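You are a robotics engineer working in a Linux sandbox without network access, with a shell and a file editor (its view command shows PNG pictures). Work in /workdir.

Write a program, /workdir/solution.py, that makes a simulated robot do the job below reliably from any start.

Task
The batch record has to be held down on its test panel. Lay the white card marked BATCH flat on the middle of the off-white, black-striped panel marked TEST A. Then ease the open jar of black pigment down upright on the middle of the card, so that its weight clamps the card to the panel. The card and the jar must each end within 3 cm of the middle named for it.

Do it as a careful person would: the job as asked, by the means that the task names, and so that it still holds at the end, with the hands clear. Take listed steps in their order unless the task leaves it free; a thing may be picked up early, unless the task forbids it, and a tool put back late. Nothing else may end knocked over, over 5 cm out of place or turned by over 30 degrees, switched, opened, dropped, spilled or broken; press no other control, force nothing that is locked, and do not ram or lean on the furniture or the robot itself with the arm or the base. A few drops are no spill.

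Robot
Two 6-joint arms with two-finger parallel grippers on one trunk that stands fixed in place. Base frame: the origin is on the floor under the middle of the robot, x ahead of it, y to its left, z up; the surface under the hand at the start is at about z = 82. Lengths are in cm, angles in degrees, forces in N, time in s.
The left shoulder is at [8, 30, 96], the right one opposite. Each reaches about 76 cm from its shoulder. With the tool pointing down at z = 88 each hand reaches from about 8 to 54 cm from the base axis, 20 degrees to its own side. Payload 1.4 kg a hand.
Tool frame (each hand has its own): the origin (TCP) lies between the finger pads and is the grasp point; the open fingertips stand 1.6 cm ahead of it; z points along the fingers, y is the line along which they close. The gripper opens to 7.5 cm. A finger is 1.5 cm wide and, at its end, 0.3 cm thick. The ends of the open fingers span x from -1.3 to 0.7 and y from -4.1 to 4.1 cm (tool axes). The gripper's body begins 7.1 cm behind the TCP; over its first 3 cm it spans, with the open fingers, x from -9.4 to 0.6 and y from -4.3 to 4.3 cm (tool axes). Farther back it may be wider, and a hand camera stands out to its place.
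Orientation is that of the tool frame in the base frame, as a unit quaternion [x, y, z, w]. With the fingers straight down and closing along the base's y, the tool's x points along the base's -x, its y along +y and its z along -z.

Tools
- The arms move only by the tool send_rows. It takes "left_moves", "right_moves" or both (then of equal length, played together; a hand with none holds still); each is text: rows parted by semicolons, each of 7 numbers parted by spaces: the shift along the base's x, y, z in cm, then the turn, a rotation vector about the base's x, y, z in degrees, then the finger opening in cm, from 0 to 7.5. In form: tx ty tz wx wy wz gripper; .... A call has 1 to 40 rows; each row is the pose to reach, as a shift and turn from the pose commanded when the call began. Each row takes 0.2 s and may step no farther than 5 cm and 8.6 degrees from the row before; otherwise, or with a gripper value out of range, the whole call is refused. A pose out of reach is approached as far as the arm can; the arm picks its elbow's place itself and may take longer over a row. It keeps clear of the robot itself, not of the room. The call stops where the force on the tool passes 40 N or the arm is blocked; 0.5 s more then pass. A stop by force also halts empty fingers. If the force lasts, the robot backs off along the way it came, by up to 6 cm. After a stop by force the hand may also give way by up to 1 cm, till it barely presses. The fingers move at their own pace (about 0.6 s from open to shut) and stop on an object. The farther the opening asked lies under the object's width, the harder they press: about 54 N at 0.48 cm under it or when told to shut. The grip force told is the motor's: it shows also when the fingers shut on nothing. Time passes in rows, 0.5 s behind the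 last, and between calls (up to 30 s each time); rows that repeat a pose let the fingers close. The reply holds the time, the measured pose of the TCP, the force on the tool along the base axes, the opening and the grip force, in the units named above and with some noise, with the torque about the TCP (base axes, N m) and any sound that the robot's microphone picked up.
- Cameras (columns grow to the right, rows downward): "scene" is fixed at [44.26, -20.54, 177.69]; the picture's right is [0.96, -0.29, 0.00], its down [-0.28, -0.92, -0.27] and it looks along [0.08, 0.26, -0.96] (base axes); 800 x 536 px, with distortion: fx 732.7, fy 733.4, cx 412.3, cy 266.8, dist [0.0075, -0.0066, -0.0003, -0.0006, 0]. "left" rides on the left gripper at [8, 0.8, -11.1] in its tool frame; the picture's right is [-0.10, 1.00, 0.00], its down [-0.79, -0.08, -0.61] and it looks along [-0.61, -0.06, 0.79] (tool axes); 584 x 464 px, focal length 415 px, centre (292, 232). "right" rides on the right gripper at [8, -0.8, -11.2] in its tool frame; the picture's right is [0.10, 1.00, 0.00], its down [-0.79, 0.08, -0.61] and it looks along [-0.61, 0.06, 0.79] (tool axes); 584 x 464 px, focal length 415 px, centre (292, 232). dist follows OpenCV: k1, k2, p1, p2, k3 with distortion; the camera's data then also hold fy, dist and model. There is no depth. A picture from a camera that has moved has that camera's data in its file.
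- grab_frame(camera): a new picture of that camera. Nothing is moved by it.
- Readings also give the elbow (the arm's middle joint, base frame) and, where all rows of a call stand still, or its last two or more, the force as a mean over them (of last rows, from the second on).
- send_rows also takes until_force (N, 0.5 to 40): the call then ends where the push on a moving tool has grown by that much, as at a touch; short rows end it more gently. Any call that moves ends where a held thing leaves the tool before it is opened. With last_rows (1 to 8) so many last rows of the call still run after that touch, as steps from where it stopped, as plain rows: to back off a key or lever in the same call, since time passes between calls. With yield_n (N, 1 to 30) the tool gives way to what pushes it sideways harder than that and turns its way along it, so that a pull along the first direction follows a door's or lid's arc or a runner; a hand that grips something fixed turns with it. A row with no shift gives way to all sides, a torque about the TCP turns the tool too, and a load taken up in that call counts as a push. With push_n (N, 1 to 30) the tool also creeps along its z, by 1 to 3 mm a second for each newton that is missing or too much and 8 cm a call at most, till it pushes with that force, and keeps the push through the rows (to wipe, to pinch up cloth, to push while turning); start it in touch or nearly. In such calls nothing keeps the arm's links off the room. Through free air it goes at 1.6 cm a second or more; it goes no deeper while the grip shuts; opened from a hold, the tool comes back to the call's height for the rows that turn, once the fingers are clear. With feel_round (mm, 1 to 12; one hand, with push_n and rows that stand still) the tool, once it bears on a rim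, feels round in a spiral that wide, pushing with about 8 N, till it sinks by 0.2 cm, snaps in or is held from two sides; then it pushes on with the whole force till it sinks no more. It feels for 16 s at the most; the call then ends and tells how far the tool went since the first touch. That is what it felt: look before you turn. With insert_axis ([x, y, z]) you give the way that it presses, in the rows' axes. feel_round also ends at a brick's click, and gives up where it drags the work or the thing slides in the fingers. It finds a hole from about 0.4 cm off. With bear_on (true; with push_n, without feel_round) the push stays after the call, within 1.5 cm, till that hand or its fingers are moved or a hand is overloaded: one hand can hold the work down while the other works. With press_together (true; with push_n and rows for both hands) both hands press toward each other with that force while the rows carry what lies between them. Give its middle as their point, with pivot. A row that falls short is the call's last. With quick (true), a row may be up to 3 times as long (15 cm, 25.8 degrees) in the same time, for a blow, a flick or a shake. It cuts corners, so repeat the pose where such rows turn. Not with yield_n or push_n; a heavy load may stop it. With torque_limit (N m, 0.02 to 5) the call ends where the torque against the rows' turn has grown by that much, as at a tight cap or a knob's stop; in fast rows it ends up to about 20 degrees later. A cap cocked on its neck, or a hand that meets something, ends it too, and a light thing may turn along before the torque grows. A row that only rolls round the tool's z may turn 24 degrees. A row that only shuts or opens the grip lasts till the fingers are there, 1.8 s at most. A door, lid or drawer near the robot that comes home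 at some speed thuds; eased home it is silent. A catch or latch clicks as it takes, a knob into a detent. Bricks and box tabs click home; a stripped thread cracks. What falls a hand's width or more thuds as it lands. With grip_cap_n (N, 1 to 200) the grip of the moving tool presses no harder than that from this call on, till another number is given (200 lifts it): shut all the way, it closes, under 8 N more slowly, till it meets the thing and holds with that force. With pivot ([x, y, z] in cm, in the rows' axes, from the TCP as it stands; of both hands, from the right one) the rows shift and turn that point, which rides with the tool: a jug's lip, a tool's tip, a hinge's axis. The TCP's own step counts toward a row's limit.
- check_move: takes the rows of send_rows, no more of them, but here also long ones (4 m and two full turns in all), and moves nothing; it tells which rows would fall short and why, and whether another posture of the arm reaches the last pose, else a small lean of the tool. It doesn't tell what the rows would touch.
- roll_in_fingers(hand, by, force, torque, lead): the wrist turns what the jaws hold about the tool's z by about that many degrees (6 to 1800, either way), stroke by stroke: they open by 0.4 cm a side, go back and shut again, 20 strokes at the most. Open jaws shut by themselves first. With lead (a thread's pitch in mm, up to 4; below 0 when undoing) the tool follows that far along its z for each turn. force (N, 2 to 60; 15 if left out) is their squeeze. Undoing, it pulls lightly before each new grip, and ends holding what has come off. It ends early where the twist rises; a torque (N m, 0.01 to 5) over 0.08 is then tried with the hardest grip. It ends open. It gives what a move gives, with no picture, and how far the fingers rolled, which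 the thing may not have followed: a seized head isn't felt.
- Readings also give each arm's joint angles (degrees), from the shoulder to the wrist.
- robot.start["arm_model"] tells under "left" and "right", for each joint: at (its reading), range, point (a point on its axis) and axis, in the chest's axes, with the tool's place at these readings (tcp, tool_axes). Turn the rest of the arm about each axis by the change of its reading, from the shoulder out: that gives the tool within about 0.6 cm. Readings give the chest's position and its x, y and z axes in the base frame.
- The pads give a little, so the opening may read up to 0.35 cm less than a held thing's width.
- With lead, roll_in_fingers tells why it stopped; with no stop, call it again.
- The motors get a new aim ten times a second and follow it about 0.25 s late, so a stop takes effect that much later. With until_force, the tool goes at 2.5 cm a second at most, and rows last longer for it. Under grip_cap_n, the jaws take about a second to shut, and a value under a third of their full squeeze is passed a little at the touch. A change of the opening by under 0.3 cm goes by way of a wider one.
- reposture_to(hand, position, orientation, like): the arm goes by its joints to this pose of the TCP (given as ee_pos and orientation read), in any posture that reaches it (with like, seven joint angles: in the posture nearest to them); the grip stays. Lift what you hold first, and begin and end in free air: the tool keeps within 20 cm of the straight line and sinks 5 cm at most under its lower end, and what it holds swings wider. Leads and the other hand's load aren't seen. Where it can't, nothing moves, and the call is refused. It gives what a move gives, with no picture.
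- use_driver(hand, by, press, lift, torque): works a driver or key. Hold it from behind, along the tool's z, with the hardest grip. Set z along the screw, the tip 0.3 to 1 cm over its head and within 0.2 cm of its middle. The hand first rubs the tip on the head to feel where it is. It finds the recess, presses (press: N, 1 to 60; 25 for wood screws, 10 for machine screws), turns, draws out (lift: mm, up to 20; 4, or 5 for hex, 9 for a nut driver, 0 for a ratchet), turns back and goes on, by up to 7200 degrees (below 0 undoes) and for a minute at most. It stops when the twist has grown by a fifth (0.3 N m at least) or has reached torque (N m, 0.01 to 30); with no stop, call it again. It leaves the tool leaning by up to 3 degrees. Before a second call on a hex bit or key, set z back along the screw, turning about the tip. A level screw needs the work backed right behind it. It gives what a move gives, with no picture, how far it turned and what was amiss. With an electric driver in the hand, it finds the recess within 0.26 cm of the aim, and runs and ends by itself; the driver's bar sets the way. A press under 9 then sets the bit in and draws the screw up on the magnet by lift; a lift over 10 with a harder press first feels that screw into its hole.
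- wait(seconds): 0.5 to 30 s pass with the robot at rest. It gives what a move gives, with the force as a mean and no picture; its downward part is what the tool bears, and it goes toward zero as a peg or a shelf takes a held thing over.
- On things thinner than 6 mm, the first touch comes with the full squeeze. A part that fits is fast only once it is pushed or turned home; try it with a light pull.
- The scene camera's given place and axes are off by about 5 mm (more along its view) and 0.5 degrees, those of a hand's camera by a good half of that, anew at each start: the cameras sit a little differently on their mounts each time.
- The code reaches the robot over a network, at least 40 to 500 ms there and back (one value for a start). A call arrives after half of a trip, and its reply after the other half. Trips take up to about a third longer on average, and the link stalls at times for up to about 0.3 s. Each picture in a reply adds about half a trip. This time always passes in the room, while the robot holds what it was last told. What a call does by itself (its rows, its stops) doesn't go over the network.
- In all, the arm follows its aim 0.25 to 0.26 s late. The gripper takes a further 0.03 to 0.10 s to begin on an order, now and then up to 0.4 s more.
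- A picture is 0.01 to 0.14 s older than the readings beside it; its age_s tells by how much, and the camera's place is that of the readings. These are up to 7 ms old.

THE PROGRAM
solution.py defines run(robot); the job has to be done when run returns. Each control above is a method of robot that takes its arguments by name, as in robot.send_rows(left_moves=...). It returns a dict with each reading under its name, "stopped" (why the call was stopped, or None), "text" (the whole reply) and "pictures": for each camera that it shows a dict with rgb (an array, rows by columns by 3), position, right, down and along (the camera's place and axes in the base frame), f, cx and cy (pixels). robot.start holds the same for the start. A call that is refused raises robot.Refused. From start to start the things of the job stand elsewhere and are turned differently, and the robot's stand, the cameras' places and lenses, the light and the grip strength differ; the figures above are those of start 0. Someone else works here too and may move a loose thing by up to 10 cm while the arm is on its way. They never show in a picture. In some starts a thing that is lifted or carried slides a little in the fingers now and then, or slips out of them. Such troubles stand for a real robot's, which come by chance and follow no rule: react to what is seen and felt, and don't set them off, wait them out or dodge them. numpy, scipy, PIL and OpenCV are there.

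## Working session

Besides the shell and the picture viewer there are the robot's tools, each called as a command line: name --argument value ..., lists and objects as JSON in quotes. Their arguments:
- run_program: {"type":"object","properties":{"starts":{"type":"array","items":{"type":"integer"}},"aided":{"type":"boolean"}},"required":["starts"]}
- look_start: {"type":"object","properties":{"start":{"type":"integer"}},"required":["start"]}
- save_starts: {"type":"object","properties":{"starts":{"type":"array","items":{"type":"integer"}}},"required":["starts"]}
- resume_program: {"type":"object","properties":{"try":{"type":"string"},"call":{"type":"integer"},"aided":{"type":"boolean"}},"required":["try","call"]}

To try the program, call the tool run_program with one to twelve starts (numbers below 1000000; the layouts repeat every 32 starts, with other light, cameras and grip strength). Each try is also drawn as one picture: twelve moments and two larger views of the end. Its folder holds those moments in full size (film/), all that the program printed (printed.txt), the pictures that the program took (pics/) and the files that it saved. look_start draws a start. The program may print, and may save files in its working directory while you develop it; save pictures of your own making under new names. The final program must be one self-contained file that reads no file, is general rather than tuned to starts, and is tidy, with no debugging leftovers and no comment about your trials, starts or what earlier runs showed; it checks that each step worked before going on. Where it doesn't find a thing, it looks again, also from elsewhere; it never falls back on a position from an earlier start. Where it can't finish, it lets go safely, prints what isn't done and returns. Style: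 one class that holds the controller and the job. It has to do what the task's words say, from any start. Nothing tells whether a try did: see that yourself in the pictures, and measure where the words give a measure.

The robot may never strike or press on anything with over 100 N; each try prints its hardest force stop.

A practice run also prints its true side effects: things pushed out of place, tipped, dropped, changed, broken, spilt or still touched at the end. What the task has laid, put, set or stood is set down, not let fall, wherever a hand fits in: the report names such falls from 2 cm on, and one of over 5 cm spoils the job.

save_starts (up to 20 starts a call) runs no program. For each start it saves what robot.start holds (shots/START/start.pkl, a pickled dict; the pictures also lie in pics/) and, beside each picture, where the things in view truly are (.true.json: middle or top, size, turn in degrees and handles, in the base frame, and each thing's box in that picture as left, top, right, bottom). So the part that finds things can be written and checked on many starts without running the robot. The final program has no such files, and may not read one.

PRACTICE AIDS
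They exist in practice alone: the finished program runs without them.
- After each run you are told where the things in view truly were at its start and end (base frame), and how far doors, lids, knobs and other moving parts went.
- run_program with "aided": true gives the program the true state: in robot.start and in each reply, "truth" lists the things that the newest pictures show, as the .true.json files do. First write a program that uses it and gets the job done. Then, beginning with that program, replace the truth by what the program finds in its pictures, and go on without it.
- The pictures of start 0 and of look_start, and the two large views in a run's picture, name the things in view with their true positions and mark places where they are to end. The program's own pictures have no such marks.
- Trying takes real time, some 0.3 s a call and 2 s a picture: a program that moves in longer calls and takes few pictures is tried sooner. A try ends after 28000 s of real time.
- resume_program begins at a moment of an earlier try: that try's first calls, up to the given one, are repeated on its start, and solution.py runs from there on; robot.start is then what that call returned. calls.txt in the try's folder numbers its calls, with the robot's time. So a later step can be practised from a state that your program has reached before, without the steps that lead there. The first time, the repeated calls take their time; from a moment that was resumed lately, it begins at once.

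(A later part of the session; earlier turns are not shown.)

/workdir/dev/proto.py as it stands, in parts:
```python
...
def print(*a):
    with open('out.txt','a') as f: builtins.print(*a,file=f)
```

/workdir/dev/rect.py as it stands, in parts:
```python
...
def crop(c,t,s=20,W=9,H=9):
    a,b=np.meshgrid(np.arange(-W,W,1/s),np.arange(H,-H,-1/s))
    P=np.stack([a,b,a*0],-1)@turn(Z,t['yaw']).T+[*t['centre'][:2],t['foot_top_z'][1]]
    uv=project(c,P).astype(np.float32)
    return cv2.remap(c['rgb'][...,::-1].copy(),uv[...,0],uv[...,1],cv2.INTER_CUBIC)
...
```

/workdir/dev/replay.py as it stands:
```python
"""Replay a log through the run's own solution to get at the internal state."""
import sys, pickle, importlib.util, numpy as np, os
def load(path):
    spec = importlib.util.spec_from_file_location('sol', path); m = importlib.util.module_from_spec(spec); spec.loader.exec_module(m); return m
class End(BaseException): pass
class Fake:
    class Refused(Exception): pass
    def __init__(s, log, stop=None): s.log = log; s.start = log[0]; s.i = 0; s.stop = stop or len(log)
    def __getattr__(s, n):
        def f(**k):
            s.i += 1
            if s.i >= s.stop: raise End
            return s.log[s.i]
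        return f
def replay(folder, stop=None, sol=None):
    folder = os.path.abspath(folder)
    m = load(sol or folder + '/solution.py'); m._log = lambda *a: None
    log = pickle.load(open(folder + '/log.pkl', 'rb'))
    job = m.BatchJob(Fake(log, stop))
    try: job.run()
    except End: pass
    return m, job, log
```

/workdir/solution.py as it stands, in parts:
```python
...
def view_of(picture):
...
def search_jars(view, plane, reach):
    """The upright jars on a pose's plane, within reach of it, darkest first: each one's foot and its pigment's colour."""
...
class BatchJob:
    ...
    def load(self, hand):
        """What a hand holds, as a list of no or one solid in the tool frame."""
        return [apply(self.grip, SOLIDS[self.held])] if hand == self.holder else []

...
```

run_program --starts '[1615,1605,1617,1611,1601,1620,1602,1607,1613,1618]'

```text
start 1615: the program ran to its end; ended at 203 s after 93 calls; force stops 0; side effects: none; picture: runs/020_start1615/film.png
truly, at the start (base frame, cm): batch board middle [63.0, 22.0, 93.6], turned -90.0 degrees; test panel middle [44.2, -14.6, 82.3], turned 149.0 degrees; pigment jar middle [70.1, -0.2, 84.3], turned -35.0 degrees; stock carton middle [63.0, 22.0, 87.7], turned -90.0 degrees; lid drawer middle [61.0, 45.0, 70.3], slid to 0.0 (shut 0.0, open 36.0); kitchen scale tare button middle [67.6, -52.0, 83.9], slid to -0.0 (shut 0.0, open 0.2); pigment jar middle [71.0, -8.7, 84.3], turned 85.0 degrees; pigment jar middle [74.8, -12.9, 84.3], turned 170.0 degrees; grinding plate middle [78.0, 39.0, 82.5], turned -88.0 degrees; kitchen scale middle [76.5, -47.0, 82.9], turned -93.0 degrees; pigment jar middle [78.8, -16.8, 84.3], turned -50.0 degrees; pigment jar middle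 [74.4, -4.0, 84.3], turned -70.0 degrees; pigment jar middle [78.0, -8.3, 84.3], turned -110.0 degrees
truly, at the end (base frame, cm): batch board middle [43.4, -14.2, 82.7], turned -111.0 degrees; test panel middle [44.2, -14.4, 82.3], turned 149.0 degrees; pigment jar middle [43.6, -14.5, 85.2], turned -35.0 degrees; kitchen scale tare button middle [67.6, -52.0, 83.9], slid to -0.0 (shut 0.0, open 0.2)
truly, parts that move: lid drawer slides from 0 (shut) to 360 (open) mm: 0 at the start, 0 to 0 on the way, 0 at the end; kitchen scale tare button slides from 0 (shut) to 2 (open) mm: -0 at the start, -0 to -0 on the way, -0 at the end
Setback: cannot find the jar.
Done: the card lies 0.8 cm from the panel's middle, the jar 1.0 cm from the card's.

start 1605: the program ran to its end; ended at 128 s after 59 calls; force stops 0; side effects: none; picture: runs/020_start1605/film.png
truly, at the start (base frame, cm): batch board middle [63.0, 2.0, 93.6], turned -90.0 degrees; test panel middle [46.4, -22.4, 82.3], turned 79.0 degrees; pigment jar middle [70.1, -20.2, 84.3], turned -35.0 degrees; lid drawer middle [61.0, 25.0, 70.3], slid to 0.0 (shut 0.0, open 36.0); pigment jar middle [71.0, -28.7, 84.3], turned 85.0 degrees; pigment jar middle [74.8, -32.9, 84.3], turned 170.0 degrees; pigment jar middle [74.4, -24.0, 84.3], turned -70.0 degrees; stock carton middle [63.0, 2.0, 87.7], turned -90.0 degrees; pigment jar middle [75.2, -17.9, 84.3], turned -170.0 degrees; pigment jar middle [78.0, -28.3, 84.3], turned -110.0 degrees; pigment jar middle [78.8, -36.8, 84.3], turned -50.0 degrees; grinding plate middle [78.0, 19.0, 82.5], turned -88.0 degrees; pigment jar middle [79.7, -22.2, 84.3], turned -80.0 degrees; pigment jar middle [82.1, -32.2, 84.3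], turned -70.0 degrees; pigment jar middle [80.8, -16.4, 84.3], turned 170.0 degrees; pigment jar middle [83.5, -26.7, 84.3], turned -150.0 degrees
truly, at the end (base frame, cm): batch board middle [46.3, -22.1, 82.7], turned 171.0 degrees; test panel middle [46.4, -22.4, 82.3], turned 79.0 degrees; pigment jar middle [46.2, -22.0, 85.2], turned -35.0 degrees
truly, parts that move: lid drawer slides from 0 (shut) to 360 (open) mm: 0 at the start, 0 to 0 on the way, 0 at the end
Done: the card lies 0.2 cm from the panel's middle, the jar 0.2 cm from the card's.

start 1617: the program ran to its end; ended at 132 s after 59 calls; force stops 0; side effects: none; picture: runs/020_start1617/film.png
truly, at the start (base frame, cm): batch board middle [63.0, 2.0, 93.6], turned -90.0 degrees; test panel middle [57.0, -27.0, 82.3], turned 84.0 degrees; pigment jar middle [70.1, -20.2, 84.3], turned -35.0 degrees; lid drawer middle [61.0, 25.0, 70.3], slid to 0.0 (shut 0.0, open 36.0); pigment jar middle [71.0, -28.7, 84.3], turned 85.0 degrees; pigment jar middle [74.8, -32.9, 84.3], turned 170.0 degrees; pigment jar middle [74.4, -24.0, 84.3], turned -70.0 degrees; stock carton middle [63.0, 2.0, 87.7], turned -90.0 degrees; pigment jar middle [75.2, -17.9, 84.3], turned -170.0 degrees; pigment jar middle [78.0, -28.3, 84.3], turned -110.0 degrees; pigment jar middle [78.8, -36.8, 84.3], turned -50.0 degrees; grinding plate middle [78.0, 19.0, 82.5], turned -88.0 degrees; test panel middle [73.5, 52.0, 82.3], turned -94.0 degrees; pigment jar middle [79.7, -22.2, 84.3], turned -80.0 degrees; pigment jar middle [82.1, -32.2, 84.3], turned -70.0 degrees; pigment jar middle [80.8, -16.4, 84.3], turned 170.0 degrees
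truly, at the end (base frame, cm): batch board middle [56.8, -27.1, 82.7], turned 172.0 degrees; test panel middle [57.0, -27.0, 82.3], turned 84.0 degrees; pigment jar middle [56.8, -27.3, 85.2], turned -35.0 degrees
truly, parts that move: lid drawer slides from 0 (shut) to 360 (open) mm: 0 at the start, 0 to 0 on the way, 0 at the end
Done: the card lies 0.2 cm from the panel's middle, the jar 0.2 cm from the card's.

start 1611: the program ran to its end; ended at 122 s after 63 calls; force stops 0; side effects: none; picture: runs/020_start1611/film.png
truly, at the start (base frame, cm): batch board middle [58.0, 7.0, 93.6], turned -90.0 degrees; test panel middle [48.2, 10.5, 82.3], turned 180.0 degrees; pigment jar middle [65.1, -15.2, 84.3], turned -35.0 degrees; lid drawer middle [56.0, 30.0, 70.3], slid to 0.0 (shut 0.0, open 36.0); pigment jar middle [66.0, -23.7, 84.3], turned 85.0 degrees; stock carton middle [58.0, 7.0, 87.7], turned -90.0 degrees; pigment jar middle [69.8, -27.9, 84.3], turned 170.0 degrees; pigment jar middle [69.4, -19.0, 84.3], turned -70.0 degrees; pigment jar middle [73.0, -23.3, 84.3], turned -110.0 degrees; pigment jar middle [73.8, -31.8, 84.3], turned -50.0 degrees; grinding plate middle [73.0, 24.0, 82.5], turned -88.0 degrees; pigment jar middle [70.2, -12.9, 84.3], turned -170.0 degrees; pigment jar middle [74.7, -17.2, 84.3], turned -80.0 degrees; pigment jar middle [77.1, -27.2, 84.3], turned -70.0 degrees; pigment jar middle [78.5, -21.7, 84.3], turned -150.0 degrees; test panel middle [68.5, 57.0, 82.3], turned -94.0 degrees
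truly, at the end (base frame, cm): batch board middle [48.1, 10.4, 82.7], turned -92.0 degrees; test panel middle [48.2, 10.5, 82.3], turned 179.0 degrees; pigment jar middle [48.0, 10.3, 85.2], turned -25.0 degrees
truly, parts that move: lid drawer slides from 0 (shut) to 360 (open) mm: 0 at the start, 0 to 0 on the way, 0 at the end
Done: the card lies 0.1 cm from the panel's middle, the jar 0.2 cm from the card's.

start 1601: the program ran to its end; ended at 150 s after 76 calls; force stops 0; side effects: none; picture: runs/020_start1601/film.png
truly, at the start (base frame, cm): batch board middle [53.0, 7.0, 93.6], turned -90.0 degrees; test panel middle [40.7, -33.2, 82.3], turned 149.0 degrees; pigment jar middle [60.1, -15.2, 84.3], turned -35.0 degrees; pigment jar middle [61.0, -23.7, 84.3], turned 85.0 degrees; pigment jar middle [64.8, -27.9, 84.3], turned 170.0 degrees; stock carton middle [53.0, 7.0, 87.7], turned -90.0 degrees; pigment jar middle [64.4, -19.0, 84.3], turned -70.0 degrees; pigment jar middle [68.8, -31.8, 84.3], turned -50.0 degrees; pigment jar middle [68.0, -23.3, 84.3], turned -110.0 degrees; grinding plate middle [68.0, 24.0, 82.5], turned -88.0 degrees; pigment jar middle [65.2, -12.9, 84.3], turned -170.0 degrees; pigment jar middle [72.1, -27.2, 84.3], turned -70.0 degrees; pigment jar middle [69.7, -17.2, 84.3], turned -80.0 degrees; pigment jar middle [73.5, -21.7, 84.3], turned -150.0 degrees; pigment jar middle [75.2, -31.8, 84.3], turned 10.0 degrees; pigment jar middle [70.8, -11.4, 84.3], turned 170.0 degrees
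truly, at the end (base frame, cm): batch board middle [40.2, -33.2, 82.7], turned -123.0 degrees; test panel middle [40.7, -33.2, 82.3], turned 149.0 degrees; pigment jar middle [40.9, -32.8, 85.2], turned -31.0 degrees; kitchen scale tare button middle [57.6, -67.0, 83.9], slid to -0.0 (shut 0.0, open 0.2); test panel middle [63.5, 57.0, 82.3], turned -94.0 degrees; paper drawer middle [51.0, -70.0, 70.3], slid to 0.0 (shut 0.0, open 36.0); kitchen scale middle [66.5, -62.0, 82.9], turned -93.0 degrees
truly, parts that move: kitchen scale tare button slides from 0 (shut) to 2 (open) mm: -0 at the start, -0 to -0 on the way, -0 at the end; paper drawer slides from 0 (shut) to 360 (open) mm: 0 at the start, 0 to 0 on the way, 0 at the end
Setback: the jar has slid down in the fingers.
Done: the card lies 0.5 cm from the panel's middle, the jar 0.9 cm from the card's.

start 1620: the program ran to its end; ended at 120 s after 57 calls; force stops 0; side effects: none; picture: runs/020_start1620/film.png
truly, at the start (base frame, cm): batch board middle [58.0, 2.0, 93.6], turned -90.0 degrees; test panel middle [40.2, -29.1, 82.3], turned 25.0 degrees; pigment jar middle [65.1, -20.2, 84.3], turned -35.0 degrees; lid drawer middle [56.0, 25.0, 70.3], slid to 0.0 (shut 0.0, open 36.0); pigment jar middle [66.0, -28.7, 84.3], turned 85.0 degrees; pigment jar middle [69.8, -32.9, 84.3], turned 170.0 degrees; pigment jar middle [69.4, -24.0, 84.3], turned -70.0 degrees; pigment jar middle [70.2, -17.9, 84.3], turned -170.0 degrees; stock carton middle [58.0, 2.0, 87.7], turned -90.0 degrees; pigment jar middle [73.0, -28.3, 84.3], turned -110.0 degrees; pigment jar middle [73.8, -36.8, 84.3], turned -50.0 degrees; grinding plate middle [73.0, 19.0, 82.5], turned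 -88.0 degrees; pigment jar middle [74.7, -22.2, 84.3], turned -80.0 degrees; test panel middle [68.5, 52.0, 82.3], turned -94.0 degrees; pigment jar middle [77.1, -32.2, 84.3], turned -70.0 degrees; pigment jar middle [75.8, -16.4, 84.3], turned 170.0 degrees
truly, at the end (base frame, cm): batch board middle [40.2, -28.9, 82.7], turned -61.0 degrees; test panel middle [40.1, -29.0, 82.3], turned 24.0 degrees; pigment jar middle [39.8, -28.9, 85.2], turned -35.0 degrees; kitchen scale tare button middle [62.6, -72.0, 83.9], slid to -0.0 (shut 0.0, open 0.2)
truly, parts that move: lid drawer slides from 0 (shut) to 360 (open) mm: 0 at the start, 0 to 0 on the way, 0 at the end; kitchen scale tare button slides from 0 (shut) to 2 (open) mm: -0 at the start, -0 to -0 on the way, -0 at the end
Done: the card lies 0.2 cm from the panel's middle, the jar 0.3 cm from the card's.

start 1602: the program ran to its end; ended at 128 s after 59 calls; force stops 0; side effects: none; picture: runs/020_start1602/film.png
truly, at the start (base frame, cm): batch board middle [58.0, 7.0, 93.6], turned -90.0 degrees; test panel middle [41.7, -30.4, 82.3], turned -70.0 degrees; pigment jar middle [65.1, -15.2, 84.3], turned -35.0 degrees; pigment jar middle [66.0, -23.7, 84.3], turned 85.0 degrees; stock carton middle [58.0, 7.0, 87.7], turned -90.0 degrees; pigment jar middle [69.8, -27.9, 84.3], turned 170.0 degrees; pigment jar middle [69.4, -19.0, 84.3], turned -70.0 degrees; pigment jar middle [73.0, -23.3, 84.3], turned -110.0 degrees; pigment jar middle [73.8, -31.8, 84.3], turned -50.0 degrees; grinding plate middle [73.0, 24.0, 82.5], turned -88.0 degrees; pigment jar middle [70.2, -12.9, 84.3], turned -170.0 degrees; pigment jar middle [74.7, -17.2, 84.3], turned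 -80.0 degrees; pigment jar middle [77.1, -27.2, 84.3], turned -70.0 degrees; pigment jar middle [78.5, -21.7, 84.3], turned -150.0 degrees; test panel middle [68.5, 57.0, 82.3], turned -94.0 degrees; pigment jar middle [80.2, -31.8, 84.3], turned 10.0 degrees
truly, at the end (base frame, cm): batch board middle [41.6, -30.6, 82.7], turned -151.0 degrees; test panel middle [41.7, -30.4, 82.3], turned -70.0 degrees; pigment jar middle [42.1, -30.3, 85.2], turned -35.0 degrees; kitchen scale tare button middle [62.6, -67.0, 83.9], slid to -0.0 (shut 0.0, open 0.2)
truly, parts that move: kitchen scale tare button slides from 0 (shut) to 2 (open) mm: -0 at the start, -0 to -0 on the way, -0 at the end
Done: the card lies 0.3 cm from the panel's middle, the jar 0.5 cm from the card's.

start 1607: the program ran to its end; ended at 131 s after 60 calls; force stops 0; side effects: none; picture: runs/020_start1607/film.png
truly, at the start (base frame, cm): batch board middle [58.0, 12.0, 93.6], turned -90.0 degrees; test panel middle [40.2, -12.4, 82.3], turned 29.0 degrees; pigment jar middle [65.1, -10.2, 84.3], turned -35.0 degrees; lid drawer middle [56.0, 35.0, 70.3], slid to 0.0 (shut 0.0, open 36.0); stock carton middle [58.0, 12.0, 87.7], turned -90.0 degrees; pigment jar middle [66.0, -18.7, 84.3], turned 85.0 degrees; pigment jar middle [69.8, -22.9, 84.3], turned 170.0 degrees; grinding plate middle [73.0, 29.0, 82.5], turned -88.0 degrees; pigment jar middle [69.4, -14.0, 84.3], turned -70.0 degrees; pigment jar middle [73.8, -26.8, 84.3], turned -50.0 degrees; pigment jar middle [73.0, -18.3, 84.3], turned -110.0 degrees; pigment jar middle [70.2, -7.9, 84.3], turned -170.0 degrees; pigment jar middle [77.1, -22.2, 84.3], turned -70.0 degrees; kitchen scale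 tare button middle [62.6, -62.0, 83.9], slid to -0.0 (shut 0.0, open 0.2); pigment jar middle [74.7, -12.2, 84.3], turned -80.0 degrees; pigment jar middle [80.2, -26.8, 84.3], turned 10.0 degrees
truly, at the end (base frame, cm): batch board middle [40.1, -12.7, 82.7], turned -62.0 degrees; test panel middle [40.2, -12.4, 82.3], turned 29.0 degrees; pigment jar middle [40.6, -13.0, 85.2], turned -35.0 degrees; kitchen scale tare button middle [62.6, -62.0, 83.9], slid to -0.0 (shut 0.0, open 0.2); paper drawer middle [56.0, -65.0, 70.3], slid to 0.0 (shut 0.0, open 36.0)
truly, parts that move: lid drawer slides from 0 (shut) to 360 (open) mm: 0 at the start, 0 to 0 on the way, 0 at the end; kitchen scale tare button slides from 0 (shut) to 2 (open) mm: -0 at the start, -0 to -0 on the way, -0 at the end; paper drawer slides from 0 (shut) to 360 (open) mm: 0 at the start, 0 to 0 on the way, 0 at the end
Done: the card lies 0.3 cm from the panel's middle, the jar 0.9 cm from the card's.

start 1613: the program ran to its end; ended at 130 s after 60 calls; force stops 0; side effects: none; picture: runs/020_start1613/film.png
truly, at the start (base frame, cm): batch board middle [58.0, 12.0, 93.6], turned -90.0 degrees; test panel middle [40.7, -8.1, 82.3], turned 23.0 degrees; pigment jar middle [65.1, -10.2, 84.3], turned -35.0 degrees; lid drawer middle [56.0, 35.0, 70.3], slid to 0.0 (shut 0.0, open 36.0); stock carton middle [58.0, 12.0, 87.7], turned -90.0 degrees; pigment jar middle [66.0, -18.7, 84.3], turned 85.0 degrees; pigment jar middle [69.8, -22.9, 84.3], turned 170.0 degrees; pigment jar middle [69.4, -14.0, 84.3], turned -70.0 degrees; grinding plate middle [73.0, 29.0, 82.5], turned -88.0 degrees; pigment jar middle [73.8, -26.8, 84.3], turned -50.0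 degrees; pigment jar middle [73.0, -18.3, 84.3], turned -110.0 degrees; pigment jar middle [70.2, -7.9, 84.3], turned -170.0 degrees; pigment jar middle [77.1, -22.2, 84.3], turned -70.0 degrees; kitchen scale tare button middle [62.6, -62.0, 83.9], slid to -0.0 (shut 0.0, open 0.2); pigment jar middle [74.7, -12.2, 84.3], turned -80.0 degrees; pigment jar middle [80.2, -26.8, 84.3], turned 10.0 degrees
truly, at the end (base frame, cm): batch board middle [40.3, -8.0, 82.7], turned -69.0 degrees; test panel middle [40.7, -8.1, 82.3], turned 23.0 degrees; pigment jar middle [40.3, -7.9, 85.2], turned -35.0 degrees; kitchen scale tare button middle [62.6, -62.0, 83.9], slid to -0.0 (shut 0.0, open 0.2); paper drawer middle [56.0, -65.0, 70.3], slid to 0.0 (shut 0.0, open 36.0)
truly, parts that move: lid drawer slides from 0 (shut) to 360 (open) mm: 0 at the start, 0 to 0 on the way, 0 at the end; kitchen scale tare button slides from 0 (shut) to 2 (open) mm: -0 at the start, -0 to -0 on the way, -0 at the end; paper drawer slides from 0 (shut) to 360 (open) mm: 0 at the start, 0 to 0 on the way, 0 at the end
Done: the card lies 0.4 cm from the panel's middle, the jar 0.2 cm from the card's.

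start 1618: the program ran to its end; ended at 133 s after 59 calls; force stops 0; side effects: none; picture: runs/020_start1618/film.png
truly, at the start (base frame, cm): batch board middle [58.0, 12.0, 93.6], turned -90.0 degrees; test panel middle [47.7, -20.6, 82.3], turned 125.0 degrees; pigment jar middle [65.1, -10.2, 84.3], turned -35.0 degrees; stock carton middle [58.0, 12.0, 87.7], turned -90.0 degrees; pigment jar middle [66.0, -18.7, 84.3], turned 85.0 degrees; pigment jar middle [69.8, -22.9, 84.3], turned 170.0 degrees; grinding plate middle [73.0, 29.0, 82.5], turned -88.0 degrees; pigment jar middle [69.4, -14.0, 84.3], turned -70.0 degrees; pigment jar middle [73.8, -26.8, 84.3], turned -50.0 degrees; pigment jar middle [73.0, -18.3, 84.3], turned -110.0 degrees; pigment jar middle [70.2, -7.9, 84.3], turned -170.0 degrees; pigment jar middle [77.1, -22.2, 84.3], turned -70.0 degrees; pigment jar middle [74.7, -12.2, 84.3], turned -80.0 degrees; pigment jar middle [80.2, -26.8, 84.3], turned 10.0 degrees; pigment jar middle [78.5, -16.7, 84.3], turned -150.0 degrees; kitchen scale middle [71.5, -57.0, 82.9], turned -93.0 degrees
truly, at the end (base frame, cm): batch board middle [47.5, -20.8, 82.7], turned -145.0 degrees; test panel middle [47.7, -20.6, 82.3], turned 126.0 degrees; pigment jar middle [47.8, -20.7, 85.2], turned -35.0 degrees; kitchen scale tare button middle [62.6, -62.0, 83.9], slid to -0.0 (shut 0.0, open 0.2); paper drawer middle [56.0, -65.0, 70.3], slid to 0.0 (shut 0.0, open 36.0)
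truly, parts that move: kitchen scale tare button slides from 0 (shut) to 2 (open) mm: -0 at the start, -0 to -0 on the way, -0 at the end; paper drawer slides from 0 (shut) to 360 (open) mm: 0 at the start, 0 to 0 on the way, 0 at the end
Done: the card lies 0.3 cm from the panel's middle, the jar 0.5 cm from the card's.
```

```bash
cd /workdir && ls runs/020_start1615 runs/020_start1615/pics | head -70 && grep -n "find_jar\|find_card\|find_panel" runs/020_start1615/out.txt | head -60
```

```text
runs/020_start1615:
calls.txt
film
film.png
log.pkl
out.txt
pics
printed.txt
solution.py

runs/020_start1615/pics:
000_left.json
000_left.png
000_right.json
000_right.png
000_scene.json
000_scene.png
007_scene.json
007_scene.png
011_left.json
011_left.png
023_left.json
023_left.png
025_scene.json
025_scene.png
035_scene.json
035_scene.png
039_left.json
039_left.png
041_scene.json
041_scene.png
059_scene.json
059_scene.png
074_scene.json
074_scene.png
075_scene.json
075_scene.png
077_left.json
077_left.png
080_left.json
080_left.png
082_left.json
082_left.png
085_left.json
085_left.png
089_right.json
089_right.png
091_right.json
091_right.png
094_right.json
094_right.png
096_right.json
096_right.png
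099_scene.json
099_scene.png
100_scene.json
100_scene.png
102_left.json
102_left.png
104_left.json
104_left.png
107_left.json
107_left.png
109_left.json
109_left.png
113_right.json
113_right.png
115_right.json
115_right.png
5:find_jar True [70.25  0.   82.  ]@0 26
8:find_card True [62.88 22.11 93.7 ]@-90
10:find_panel True [ 44.15 -14.67  82.6 ]@149
16:find_card True [62.94 21.76 94.15]@-89
28:find_panel True [ 44.14 -14.66  82.6 ]@149
36:find_jar True [70.25  0.   82.  ]@0 26
39:find_card True [ 43.34 -14.29  82.8 ]@-111
41:find_panel True [ 44.1  -14.51  82.6 ]@149
46:find_jar True [70.25  0.   82.  ]@0 26
58:find_card True [ 43.34 -14.29  82.8 ]@-111
60:find_panel True [ 44.12 -14.48  82.6 ]@149
68:find_jar False [ 43.42 -14.36  82.8 ]@0 26
69:find_jar False [ 43.42 -14.36  82.8 ]@0 26
72:find_card False [ 43.34 -14.29  82.8 ]@-111
74:find_panel True [ 44.1  -14.51  82.6 ]@149
75:find_jar False [ 43.42 -14.36  82.8 ]@0 26
76:find_jar False [ 43.42 -14.36  82.8 ]@0 26
79:find_jar False [ 43.42 -14.36  82.8 ]@0 26
80:find_jar False [ 43.42 -14.36  82.8 ]@0 26
83:find_jar False [ 43.42 -14.36  82.8 ]@0 26
84:find_jar False [ 43.42 -14.36  82.8 ]@0 26
87:find_jar False [ 43.42 -14.36  82.8 ]@0 26
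88:find_jar False [ 43.42 -14.36  82.8 ]@0 26
91:find_jar False [ 43.42 -14.36  82.8 ]@0 26
92:find_jar False [ 43.42 -14.36  82.8 ]@0 26
96:find_jar False [ 43.42 -14.36  82.8 ]@0 26
97:find_jar False [ 43.42 -14.36  82.8 ]@0 26
100:find_jar False [ 43.42 -14.36  82.8 ]@0 26
101:find_jar False [ 43.42 -14.36  82.8 ]@0 26
104:find_jar False [ 43.42 -14.36  82.8 ]@0 26
105:find_jar False [ 43.42 -14.36  82.8 ]@0 26
108:find_jar False [ 43.42 -14.36  82.8 ]@0 26
109:find_jar False [ 43.42 -14.36  82.8 ]@0 26
111:find_jar False [ 43.42 -14.36  82.8 ]@0 26
112:find_jar False [ 43.42 -14.36  82.8 ]@0 26
115:find_card False [ 43.34 -14.29  82.8 ]@-111
117:find_panel True [ 44.1  -14.51  82.6 ]@149
118:find_jar False [ 43.42 -14.36  82.8 ]@0 26
119:find_jar False [ 43.42 -14.36  82.8 ]@0 26
122:find_jar False [ 43.42 -14.36  82.8 ]@0 26
123:find_jar False [ 43.42 -14.36  82.8 ]@0 26
126:find_jar False [ 43.42 -14.36  82.8 ]@0 26
127:find_jar False [ 43.42 -14.36  82.8 ]@0 26
130:find_jar False [ 43.42 -14.36  82.8 ]@0 26
131:find_jar False [ 43.42 -14.36  82.8 ]@0 26
134:find_jar False [ 43.42 -14.36  82.8 ]@0 26
135:find_jar False [ 43.42 -14.36  82.8 ]@0 26
139:find_jar False [ 43.42 -14.36  82.8 ]@0 26
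140:find_jar False [ 43.42 -14.36  82.8 ]@0 26
143:find_jar True [ 44.08 -13.68  82.8 ]@0 26
```

View /workdir/runs/020_start1615/film.png

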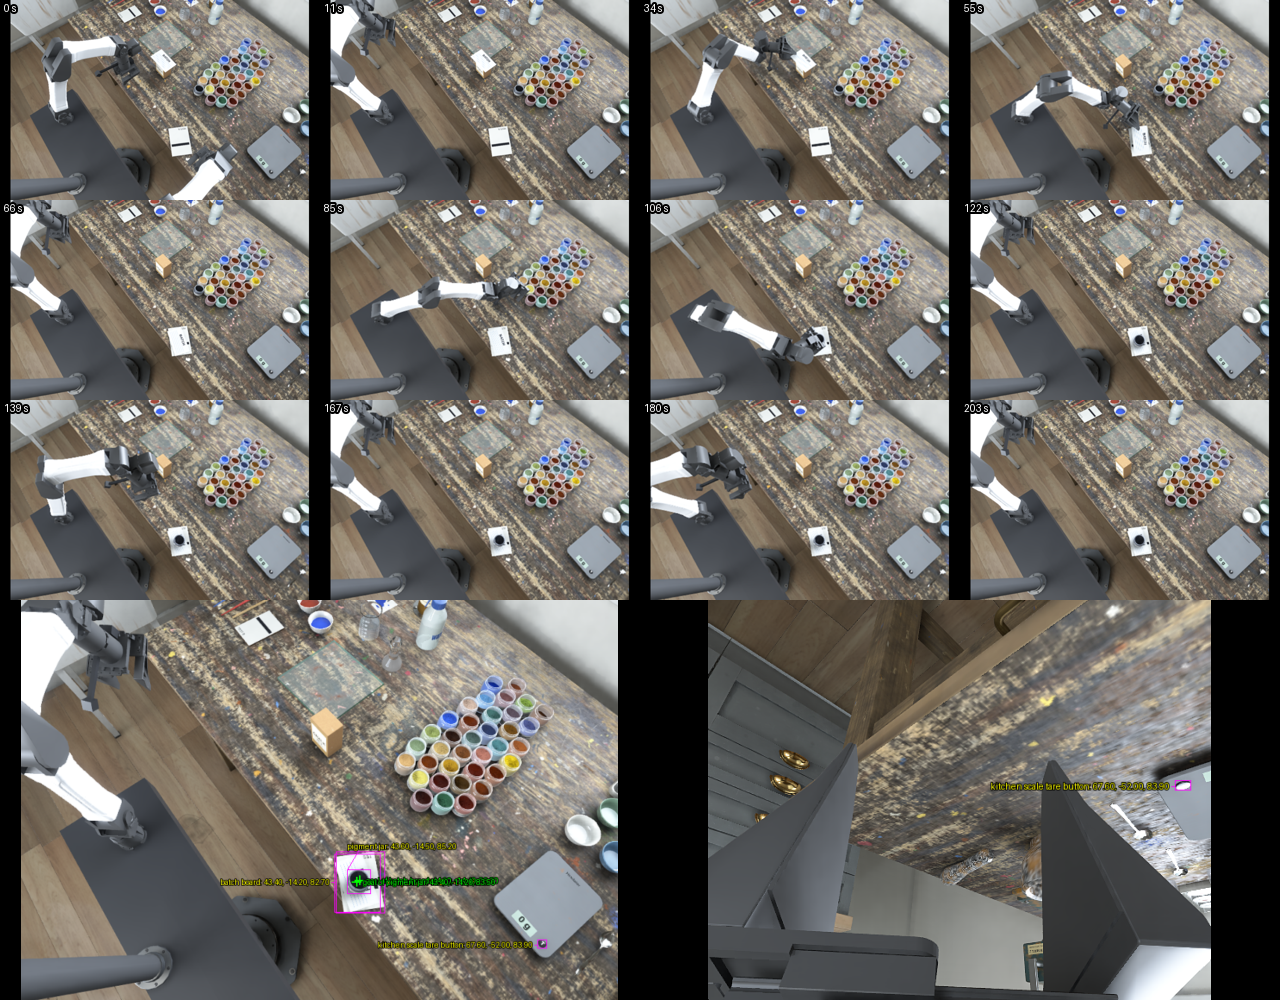

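```bash
cd /workdir && cat > dev/tj.py <<'EOF'
import sys, pickle, glob
sys.path.insert(0,'/workdir')
import numpy as np, cv2
import solution as S
np.set_printoptions(precision=2, suppress=True)
for d in sorted(glob.glob('runs/'+sys.argv[1]+'*')):
    try: log = pickle.load(open(d+'/log.pkl','rb'))
    except Exception as e: continue
    sc = [r['pictures']['scene'] for r in log[1:] if 'scene' in r.get('pictures',{})]
    if not sc: continue
    out=[]
    for p in (sc[0], sc[-1]):
        v = S.view_of(p)
        jars = S.search_jars(v, S.WORK, 50)
        f,c = jars[0]
        out.append(f"{f[:2]} {c} lvl {c.max()/np.median(v['grey']):.2f} hue {np.ptp(c)/(0.3*c.max()+2):.2f} next {jars[1][1]}")
    print(d[5:], ' | '.join(out))
EOF
python3 dev/tj.py 020; python3 -c "
from PIL import Image
a=Image.open('runs/020_start1615/pics/074_scene.png').crop((410,330,500,420)).resize((720,720),Image.NEAREST); a.save('/tmp/c.png')"
```

```text
020_start1601 [ 61.25 -14.75] [14.96 15.63 18.76] lvl 0.19 hue 0.50 next [48.3  21.29 18.07] | [ 41.88 -32.62] [13.63 14.54 17.87] lvl 0.18 hue 0.58 next [48.45 20.97 17.64]
020_start1602 [ 64.5  -15.38] [17.68 18.08 21.2 ] lvl 0.22 hue 0.42 next [54.75 25.25 21.26] | [ 41.5  -30.88] [15.66 16.27 19.42] lvl 0.20 hue 0.48 next [55.01 25.32 21.25]
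020_start1605 [ 71.   -21.25] [23.93 23.3  27.05] lvl 0.23 hue 0.37 next [58.73 33.05 23.56] | [ 46.75 -23.12] [25.14 24.98 29.86] lvl 0.25 hue 0.45 next [60.24 34.05 24.47]
020_start1607 [ 65.25 -11.38] [17.08 17.5  20.66] lvl 0.21 hue 0.44 next [45.23 17.79 14.66] | [ 40.88 -14.5 ] [15.46 15.82 18.98] lvl 0.20 hue 0.46 next [45.11 17.49 13.87]
020_start1611 [ 66.12 -16.  ] [18.71 17.58 16.99] lvl 0.19 hue 0.23 next [44.48 15.87  9.84] | [49.25 10.  ] [18.77 17.08 17.03] lvl 0.20 hue 0.23 next [43.99 15.54  9.49]
020_start1613 [ 64.38 -10.38] [22.11 20.14 20.58] lvl 0.22 hue 0.23 next [55.15 22.26 15.83] | [39.5 -8. ] [27.39 23.99 22.86] lvl 0.27 hue 0.44 next [55.08 22.21 15.66]
020_start1615 [70.25  0.  ] [18.77 23.14 29.01] lvl 0.26 hue 0.96 next [43.51 29.19 23.45] | [ 43.75 -14.38] [23.37 28.67 36.31] lvl 0.31 hue 1.00 next [45.15 30.47 24.94]
020_start1617 [ 70.5 -21. ] [15.01 15.37 16.67] lvl 0.18 hue 0.24 next [39.29 15.46 11.09] | [ 57.38 -28.12] [15.03 15.57 16.93] lvl 0.19 hue 0.27 next [39.14 15.16 10.66]
020_start1618 [ 64.25 -10.  ] [16.34 15.31 16.49] lvl 0.19 hue 0.17 next [47.14 18.39 13.01] | [ 47.   -20.75] [16.27 15.38 16.79] lvl 0.20 hue 0.20 next [47.12 18.34 13.01]
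020_start1620 [ 66.5  -20.12] [17.28 17.81 20.27] lvl 0.21 hue 0.37 next [42.21 17.13 13.37] | [ 41.12 -28.88] [17.33 17.68 20.46] lvl 0.21 hue 0.38 next [41.55 16.4  12.82]
```

View /tmp/c.png

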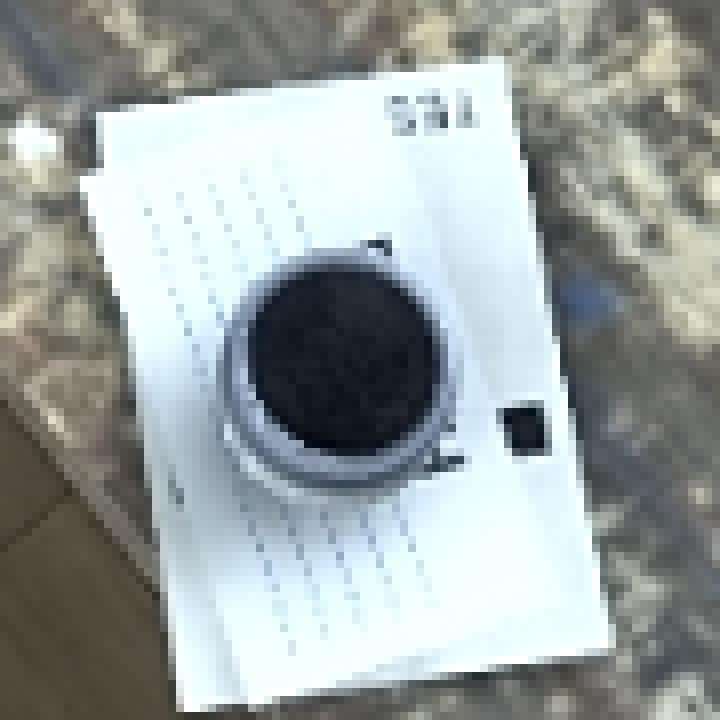

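```bash
cd /workdir && ls shots | wc -l && cat dev/tvis.py
```

```text
82
from replay import *
import cv2, glob, json
from multiprocessing import Pool
cv2.setNumThreads(1)
m = load(sys.argv[1]); m._log = lambda *a: None
def one(d):
    st = pickle.load(open(d + '/start.pkl', 'rb')); job = m.BatchJob(Fake([st]))
    v = m.hiding(job.scene, [s for h in m.HANDS for s in job.arm_solids(h, job.tool(h))], 8)
    T = json.load(open(d + '/pics/000_scene.true.json'))['things']
    get = lambda n, f=lambda t: True: next((m.pose([*t['centre'][:2], t['foot_top_z'][1]], m.turn(m.Z, t['yaw'])) for t in T if t['name'] == n and f(t)), None)
    card, A, jar = get('batch board'), get('test panel', lambda t: t['centre'][1] < 40), get('pigment jar')
    r = dict(n=int(d[6:]))
    cs = m.search_sheet(v, 'BATCH', m.pose([55,0,93.7]), 50, 4)
    r['c_true'] = max([s for s, p in cs if m.apart(p, card) < 4], default=0); r['c_false'] = max([s for s, p in cs if m.apart(p, card) >= 4], default=0); r['c_z'] = cs[0][1][2,3] - 93.7
    r['c_low'] = max([s for s, p in m.search_sheet(v, 'BATCH', m.pose([55,0,84]), 50, 4) if m.apart(p, card) < 4], default=0)
    job.find_card(v, m.pose([55,0,88]), 50); r['c_err'] = m.apart(job.card, card) if job.card is not None else 99
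    job.find_jar(v, m.pose([55,0,82]), 50); r['j_err'] = m.apart(job.jar, jar) if job.jar is not None else 99
    tj = np.array([t['centre'] for t in T if t['name'] == 'pigment jar'])[1:]
    near = tj[np.linalg.norm(tj[:, :2] - jar[:2, 3], axis=1) < 9.5]
    r['nb_err'] = max([np.linalg.norm(job.other_jars[:, :2] - q[:2], axis=1).min(initial=99) for q in near], default=0)
    r['ghosts'] = sum(q[0] < jar[0,3] - 3 or (q[1] > jar[1,3] + 10 and q[0] < jar[0,3] + 5) for q in job.other_jars)
    v2 = m.hiding(v, job.solids('jar', 'card', 'carton'), 2)
    ps = m.search_sheet(v2, 'TEST A', m.pose([55,0,82.6]), 50)
    B = m.pose(m.place(card) + [10.5, 50, -11.1], m.turn(m.Z, -94))
    same = lambda p, q: q is not None and np.linalg.norm(m.apply(p, 4*m.Y) - m.apply(q, 4*m.Y)) < 3
    for name, P in (('A', A), ('B', B)):
        if P is not None and m.in_sight(v2, m.apply(P, m.grid(5,7,1))).mean() > 0.9:
            ok = [(s, p) for s, p in ps if same(p, P)]
            r['p_' + name] = ok[0][0] if ok else 0
            if ok: r['lead_' + name] = m.letter_lead(v2, ok[0][1])
    r['p_false'] = max([s for s, p in ps if not same(p, A) and not same(p, B)], default=0)
    r['p_far'] = max([s for s, p in ps if A is not None and m.apart(p, A) > 9 and m.apart(p, B) > 9], default=0)
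    return r
R = Pool(2).map(one, sorted(glob.glob('shots/*')))
for k in ('c_true','c_low','c_false','c_z','c_err','j_err','p_A','p_false','p_far','lead_A','lead_B'):
    x = sorted((r[k], r['n']) for r in R if k in r); f = lambda z: ' '.join(f"{a:.2f}({n})" for a, n in z)
    print(k.ljust(8), len(x), f(x[:4]), f'.. {x[len(x)//2][0]:.2f} ..', f(x[-4:]))
```

save_starts --starts '[6400,6401,6402,6403,6404,6405,6406,6407,6408,6409,6410,6411,6412,6413,6414,6415,6416,6417,6418,6419]'

```text
shots/6400: start.pkl, pics/000_scene.true.json, pics/000_right.true.json, pics/000_left.true.json
shots/6401: start.pkl, pics/000_scene.true.json, pics/000_right.true.json, pics/000_left.true.json
shots/6402: start.pkl, pics/000_scene.true.json, pics/000_right.true.json, pics/000_left.true.json
shots/6403: start.pkl, pics/000_scene.true.json, pics/000_right.true.json, pics/000_left.true.json
shots/6404: start.pkl, pics/000_scene.true.json, pics/000_right.true.json, pics/000_left.true.json
shots/6405: start.pkl, pics/000_scene.true.json, pics/000_right.true.json, pics/000_left.true.json
shots/6406: start.pkl, pics/000_scene.true.json, pics/000_right.true.json, pics/000_left.true.json
shots/6407: start.pkl, pics/000_scene.true.json, pics/000_right.true.json, pics/000_left.true.json
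shots/6408: start.pkl, pics/000_scene.true.json, pics/000_right.true.json, pics/000_left.true.json
shots/6409: start.pkl, pics/000_scene.true.json, pics/000_right.true.json, pics/000_left.true.json
shots/6410: start.pkl, pics/000_scene.true.json, pics/000_right.true.json, pics/000_left.true.json
shots/6411: start.pkl, pics/000_scene.true.json, pics/000_right.true.json, pics/000_left.true.json
shots/6412: start.pkl, pics/000_scene.true.json, pics/000_right.true.json, pics/000_left.true.json
shots/6413: start.pkl, pics/000_scene.true.json, pics/000_right.true.json, pics/000_left.true.json
shots/6414: start.pkl, pics/000_scene.true.json, pics/000_right.true.json, pics/000_left.true.json
shots/6415: start.pkl, pics/000_scene.true.json, pics/000_right.true.json, pics/000_left.true.json
shots/6416: start.pkl, pics/000_scene.true.json, pics/000_right.true.json, pics/000_left.true.json
shots/6417: start.pkl, pics/000_scene.true.json, pics/000_right.true.json, pics/000_left.true.json
shots/6418: start.pkl, pics/000_scene.true.json, pics/000_right.true.json, pics/000_left.true.json
shots/6419: start.pkl, pics/000_scene.true.json, pics/000_right.true.json, pics/000_left.true.json
```

save_starts --starts '[96000,96001,96002,96003,96004,96005,96006,96007,96008,96009,96010,96011,96012,96013,96014,96015,96016,96017,96020,96021]'

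```text
shots/96000: start.pkl, pics/000_scene.true.json, pics/000_right.true.json, pics/000_left.true.json
shots/96001: start.pkl, pics/000_scene.true.json, pics/000_right.true.json, pics/000_left.true.json
shots/96002: start.pkl, pics/000_scene.true.json, pics/000_right.true.json, pics/000_left.true.json
shots/96003: start.pkl, pics/000_scene.true.json, pics/000_right.true.json, pics/000_left.true.json
shots/96004: start.pkl, pics/000_scene.true.json, pics/000_right.true.json, pics/000_left.true.json
shots/96005: start.pkl, pics/000_scene.true.json, pics/000_right.true.json, pics/000_left.true.json
shots/96006: start.pkl, pics/000_scene.true.json, pics/000_right.true.json, pics/000_left.true.json
shots/96007: start.pkl, pics/000_scene.true.json, pics/000_right.true.json, pics/000_left.true.json
shots/96008: start.pkl, pics/000_scene.true.json, pics/000_right.true.json, pics/000_left.true.json
shots/96009: start.pkl, pics/000_scene.true.json, pics/000_right.true.json, pics/000_left.true.json
shots/96010: start.pkl, pics/000_scene.true.json, pics/000_right.true.json, pics/000_left.true.json
shots/96011: start.pkl, pics/000_scene.true.json, pics/000_right.true.json, pics/000_left.true.json
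shots/96012: start.pkl, pics/000_scene.true.json, pics/000_right.true.json, pics/000_left.true.json
shots/96013: start.pkl, pics/000_scene.true.json, pics/000_right.true.json, pics/000_left.true.json
shots/96014: start.pkl, pics/000_scene.true.json, pics/000_right.true.json, pics/000_left.true.json
shots/96015: start.pkl, pics/000_scene.true.json, pics/000_right.true.json, pics/000_left.true.json
shots/96016: start.pkl, pics/000_scene.true.json, pics/000_right.true.json, pics/000_left.true.json
shots/96017: start.pkl, pics/000_scene.true.json, pics/000_right.true.json, pics/000_left.true.json
shots/96020: start.pkl, pics/000_scene.true.json, pics/000_right.true.json, pics/000_left.true.json
shots/96021: start.pkl, pics/000_scene.true.json, pics/000_right.true.json, pics/000_left.true.json
```

save_starts --starts '[320002,320003,320004,320005,320006,320007,320008,320009,320010,320011,320012,320013,320014,320015,320016,320017,320018,320019,320020,320021]'

```text
shots/320002: start.pkl, pics/000_scene.true.json, pics/000_right.true.json, pics/000_left.true.json
shots/320003: start.pkl, pics/000_scene.true.json, pics/000_right.true.json, pics/000_left.true.json
shots/320004: start.pkl, pics/000_scene.true.json, pics/000_right.true.json, pics/000_left.true.json
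shots/320005: start.pkl, pics/000_scene.true.json, pics/000_right.true.json, pics/000_left.true.json
shots/320006: start.pkl, pics/000_scene.true.json, pics/000_right.true.json, pics/000_left.true.json
shots/320007: start.pkl, pics/000_scene.true.json, pics/000_right.true.json, pics/000_left.true.json
shots/320008: start.pkl, pics/000_scene.true.json, pics/000_right.true.json, pics/000_left.true.json
shots/320009: start.pkl, pics/000_scene.true.json, pics/000_right.true.json, pics/000_left.true.json
shots/320010: start.pkl, pics/000_scene.true.json, pics/000_right.true.json, pics/000_left.true.json
shots/320011: start.pkl, pics/000_scene.true.json, pics/000_right.true.json, pics/000_left.true.json
shots/320012: start.pkl, pics/000_scene.true.json, pics/000_right.true.json, pics/000_left.true.json
shots/320013: start.pkl, pics/000_scene.true.json, pics/000_right.true.json, pics/000_left.true.json
shots/320014: start.pkl, pics/000_scene.true.json, pics/000_right.true.json, pics/000_left.true.json
shots/320015: start.pkl, pics/000_scene.true.json, pics/000_right.true.json, pics/000_left.true.json
shots/320016: start.pkl, pics/000_scene.true.json, pics/000_right.true.json, pics/000_left.true.json
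shots/320017: start.pkl, pics/000_scene.true.json, pics/000_right.true.json, pics/000_left.true.json
shots/320018: start.pkl, pics/000_scene.true.json, pics/000_right.true.json, pics/000_left.true.json
shots/320019: start.pkl, pics/000_scene.true.json, pics/000_right.true.json, pics/000_left.true.json
shots/320020: start.pkl, pics/000_scene.true.json, pics/000_right.true.json, pics/000_left.true.json
shots/320021: start.pkl, pics/000_scene.true.json, pics/000_right.true.json, pics/000_left.true.json
```

save_starts --starts '[640000,640001,640004,640005,640006,640007,640008,640009,640010,640011,640012,640013,640014,640015,640016,640017,640018,640019,640020,640021]'

```text
shots/640000: start.pkl, pics/000_scene.true.json, pics/000_right.true.json, pics/000_left.true.json
shots/640001: start.pkl, pics/000_scene.true.json, pics/000_right.true.json, pics/000_left.true.json
shots/640004: start.pkl, pics/000_scene.true.json, pics/000_right.true.json, pics/000_left.true.json
shots/640005: start.pkl, pics/000_scene.true.json, pics/000_right.true.json, pics/000_left.true.json
shots/640006: start.pkl, pics/000_scene.true.json, pics/000_right.true.json, pics/000_left.true.json
shots/640007: start.pkl, pics/000_scene.true.json, pics/000_right.true.json, pics/000_left.true.json
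shots/640008: start.pkl, pics/000_scene.true.json, pics/000_right.true.json, pics/000_left.true.json
shots/640009: start.pkl, pics/000_scene.true.json, pics/000_right.true.json, pics/000_left.true.json
shots/640010: start.pkl, pics/000_scene.true.json, pics/000_right.true.json, pics/000_left.true.json
shots/640011: start.pkl, pics/000_scene.true.json, pics/000_right.true.json, pics/000_left.true.json
shots/640012: start.pkl, pics/000_scene.true.json, pics/000_right.true.json, pics/000_left.true.json
shots/640013: start.pkl, pics/000_scene.true.json, pics/000_right.true.json, pics/000_left.true.json
shots/640014: start.pkl, pics/000_scene.true.json, pics/000_right.true.json, pics/000_left.true.json
shots/640015: start.pkl, pics/000_scene.true.json, pics/000_right.true.json, pics/000_left.true.json
shots/640016: start.pkl, pics/000_scene.true.json, pics/000_right.true.json, pics/000_left.true.json
shots/640017: start.pkl, pics/000_scene.true.json, pics/000_right.true.json, pics/000_left.true.json
shots/640018: start.pkl, pics/000_scene.true.json, pics/000_right.true.json, pics/000_left.true.json
shots/640019: start.pkl, pics/000_scene.true.json, pics/000_right.true.json, pics/000_left.true.json
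shots/640020: start.pkl, pics/000_scene.true.json, pics/000_right.true.json, pics/000_left.true.json
shots/640021: start.pkl, pics/000_scene.true.json, pics/000_right.true.json, pics/000_left.true.json
```

save_starts --starts '[960000,960001,960002,960003,960006,960007,960008,960009,960010,960011,960012,960013,960014,960015,960016,960017,960018,960019,960020,1615]'

```text
shots/960000: start.pkl, pics/000_scene.true.json, pics/000_right.true.json, pics/000_left.true.json
shots/960001: start.pkl, pics/000_scene.true.json, pics/000_right.true.json, pics/000_left.true.json
shots/960002: start.pkl, pics/000_scene.true.json, pics/000_right.true.json, pics/000_left.true.json
shots/960003: start.pkl, pics/000_scene.true.json, pics/000_right.true.json, pics/000_left.true.json
shots/960006: start.pkl, pics/000_scene.true.json, pics/000_right.true.json, pics/000_left.true.json
shots/960007: start.pkl, pics/000_scene.true.json, pics/000_right.true.json, pics/000_left.true.json
shots/960008: start.pkl, pics/000_scene.true.json, pics/000_right.true.json, pics/000_left.true.json
shots/960009: start.pkl, pics/000_scene.true.json, pics/000_right.true.json, pics/000_left.true.json
shots/960010: start.pkl, pics/000_scene.true.json, pics/000_right.true.json, pics/000_left.true.json
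shots/960011: start.pkl, pics/000_scene.true.json, pics/000_right.true.json, pics/000_left.true.json
shots/960012: start.pkl, pics/000_scene.true.json, pics/000_right.true.json, pics/000_left.true.json
shots/960013: start.pkl, pics/000_scene.true.json, pics/000_right.true.json, pics/000_left.true.json
shots/960014: start.pkl, pics/000_scene.true.json, pics/000_right.true.json, pics/000_left.true.json
shots/960015: start.pkl, pics/000_scene.true.json, pics/000_right.true.json, pics/000_left.true.json
shots/960016: start.pkl, pics/000_scene.true.json, pics/000_right.true.json, pics/000_left.true.json
shots/960017: start.pkl, pics/000_scene.true.json, pics/000_right.true.json, pics/000_left.true.json
shots/960018: start.pkl, pics/000_scene.true.json, pics/000_right.true.json, pics/000_left.true.json
shots/960019: start.pkl, pics/000_scene.true.json, pics/000_right.true.json, pics/000_left.true.json
shots/960020: start.pkl, pics/000_scene.true.json, pics/000_right.true.json, pics/000_left.true.json
shots/1615: start.pkl, pics/000_scene.true.json, pics/000_right.true.json, pics/000_left.true.json
```

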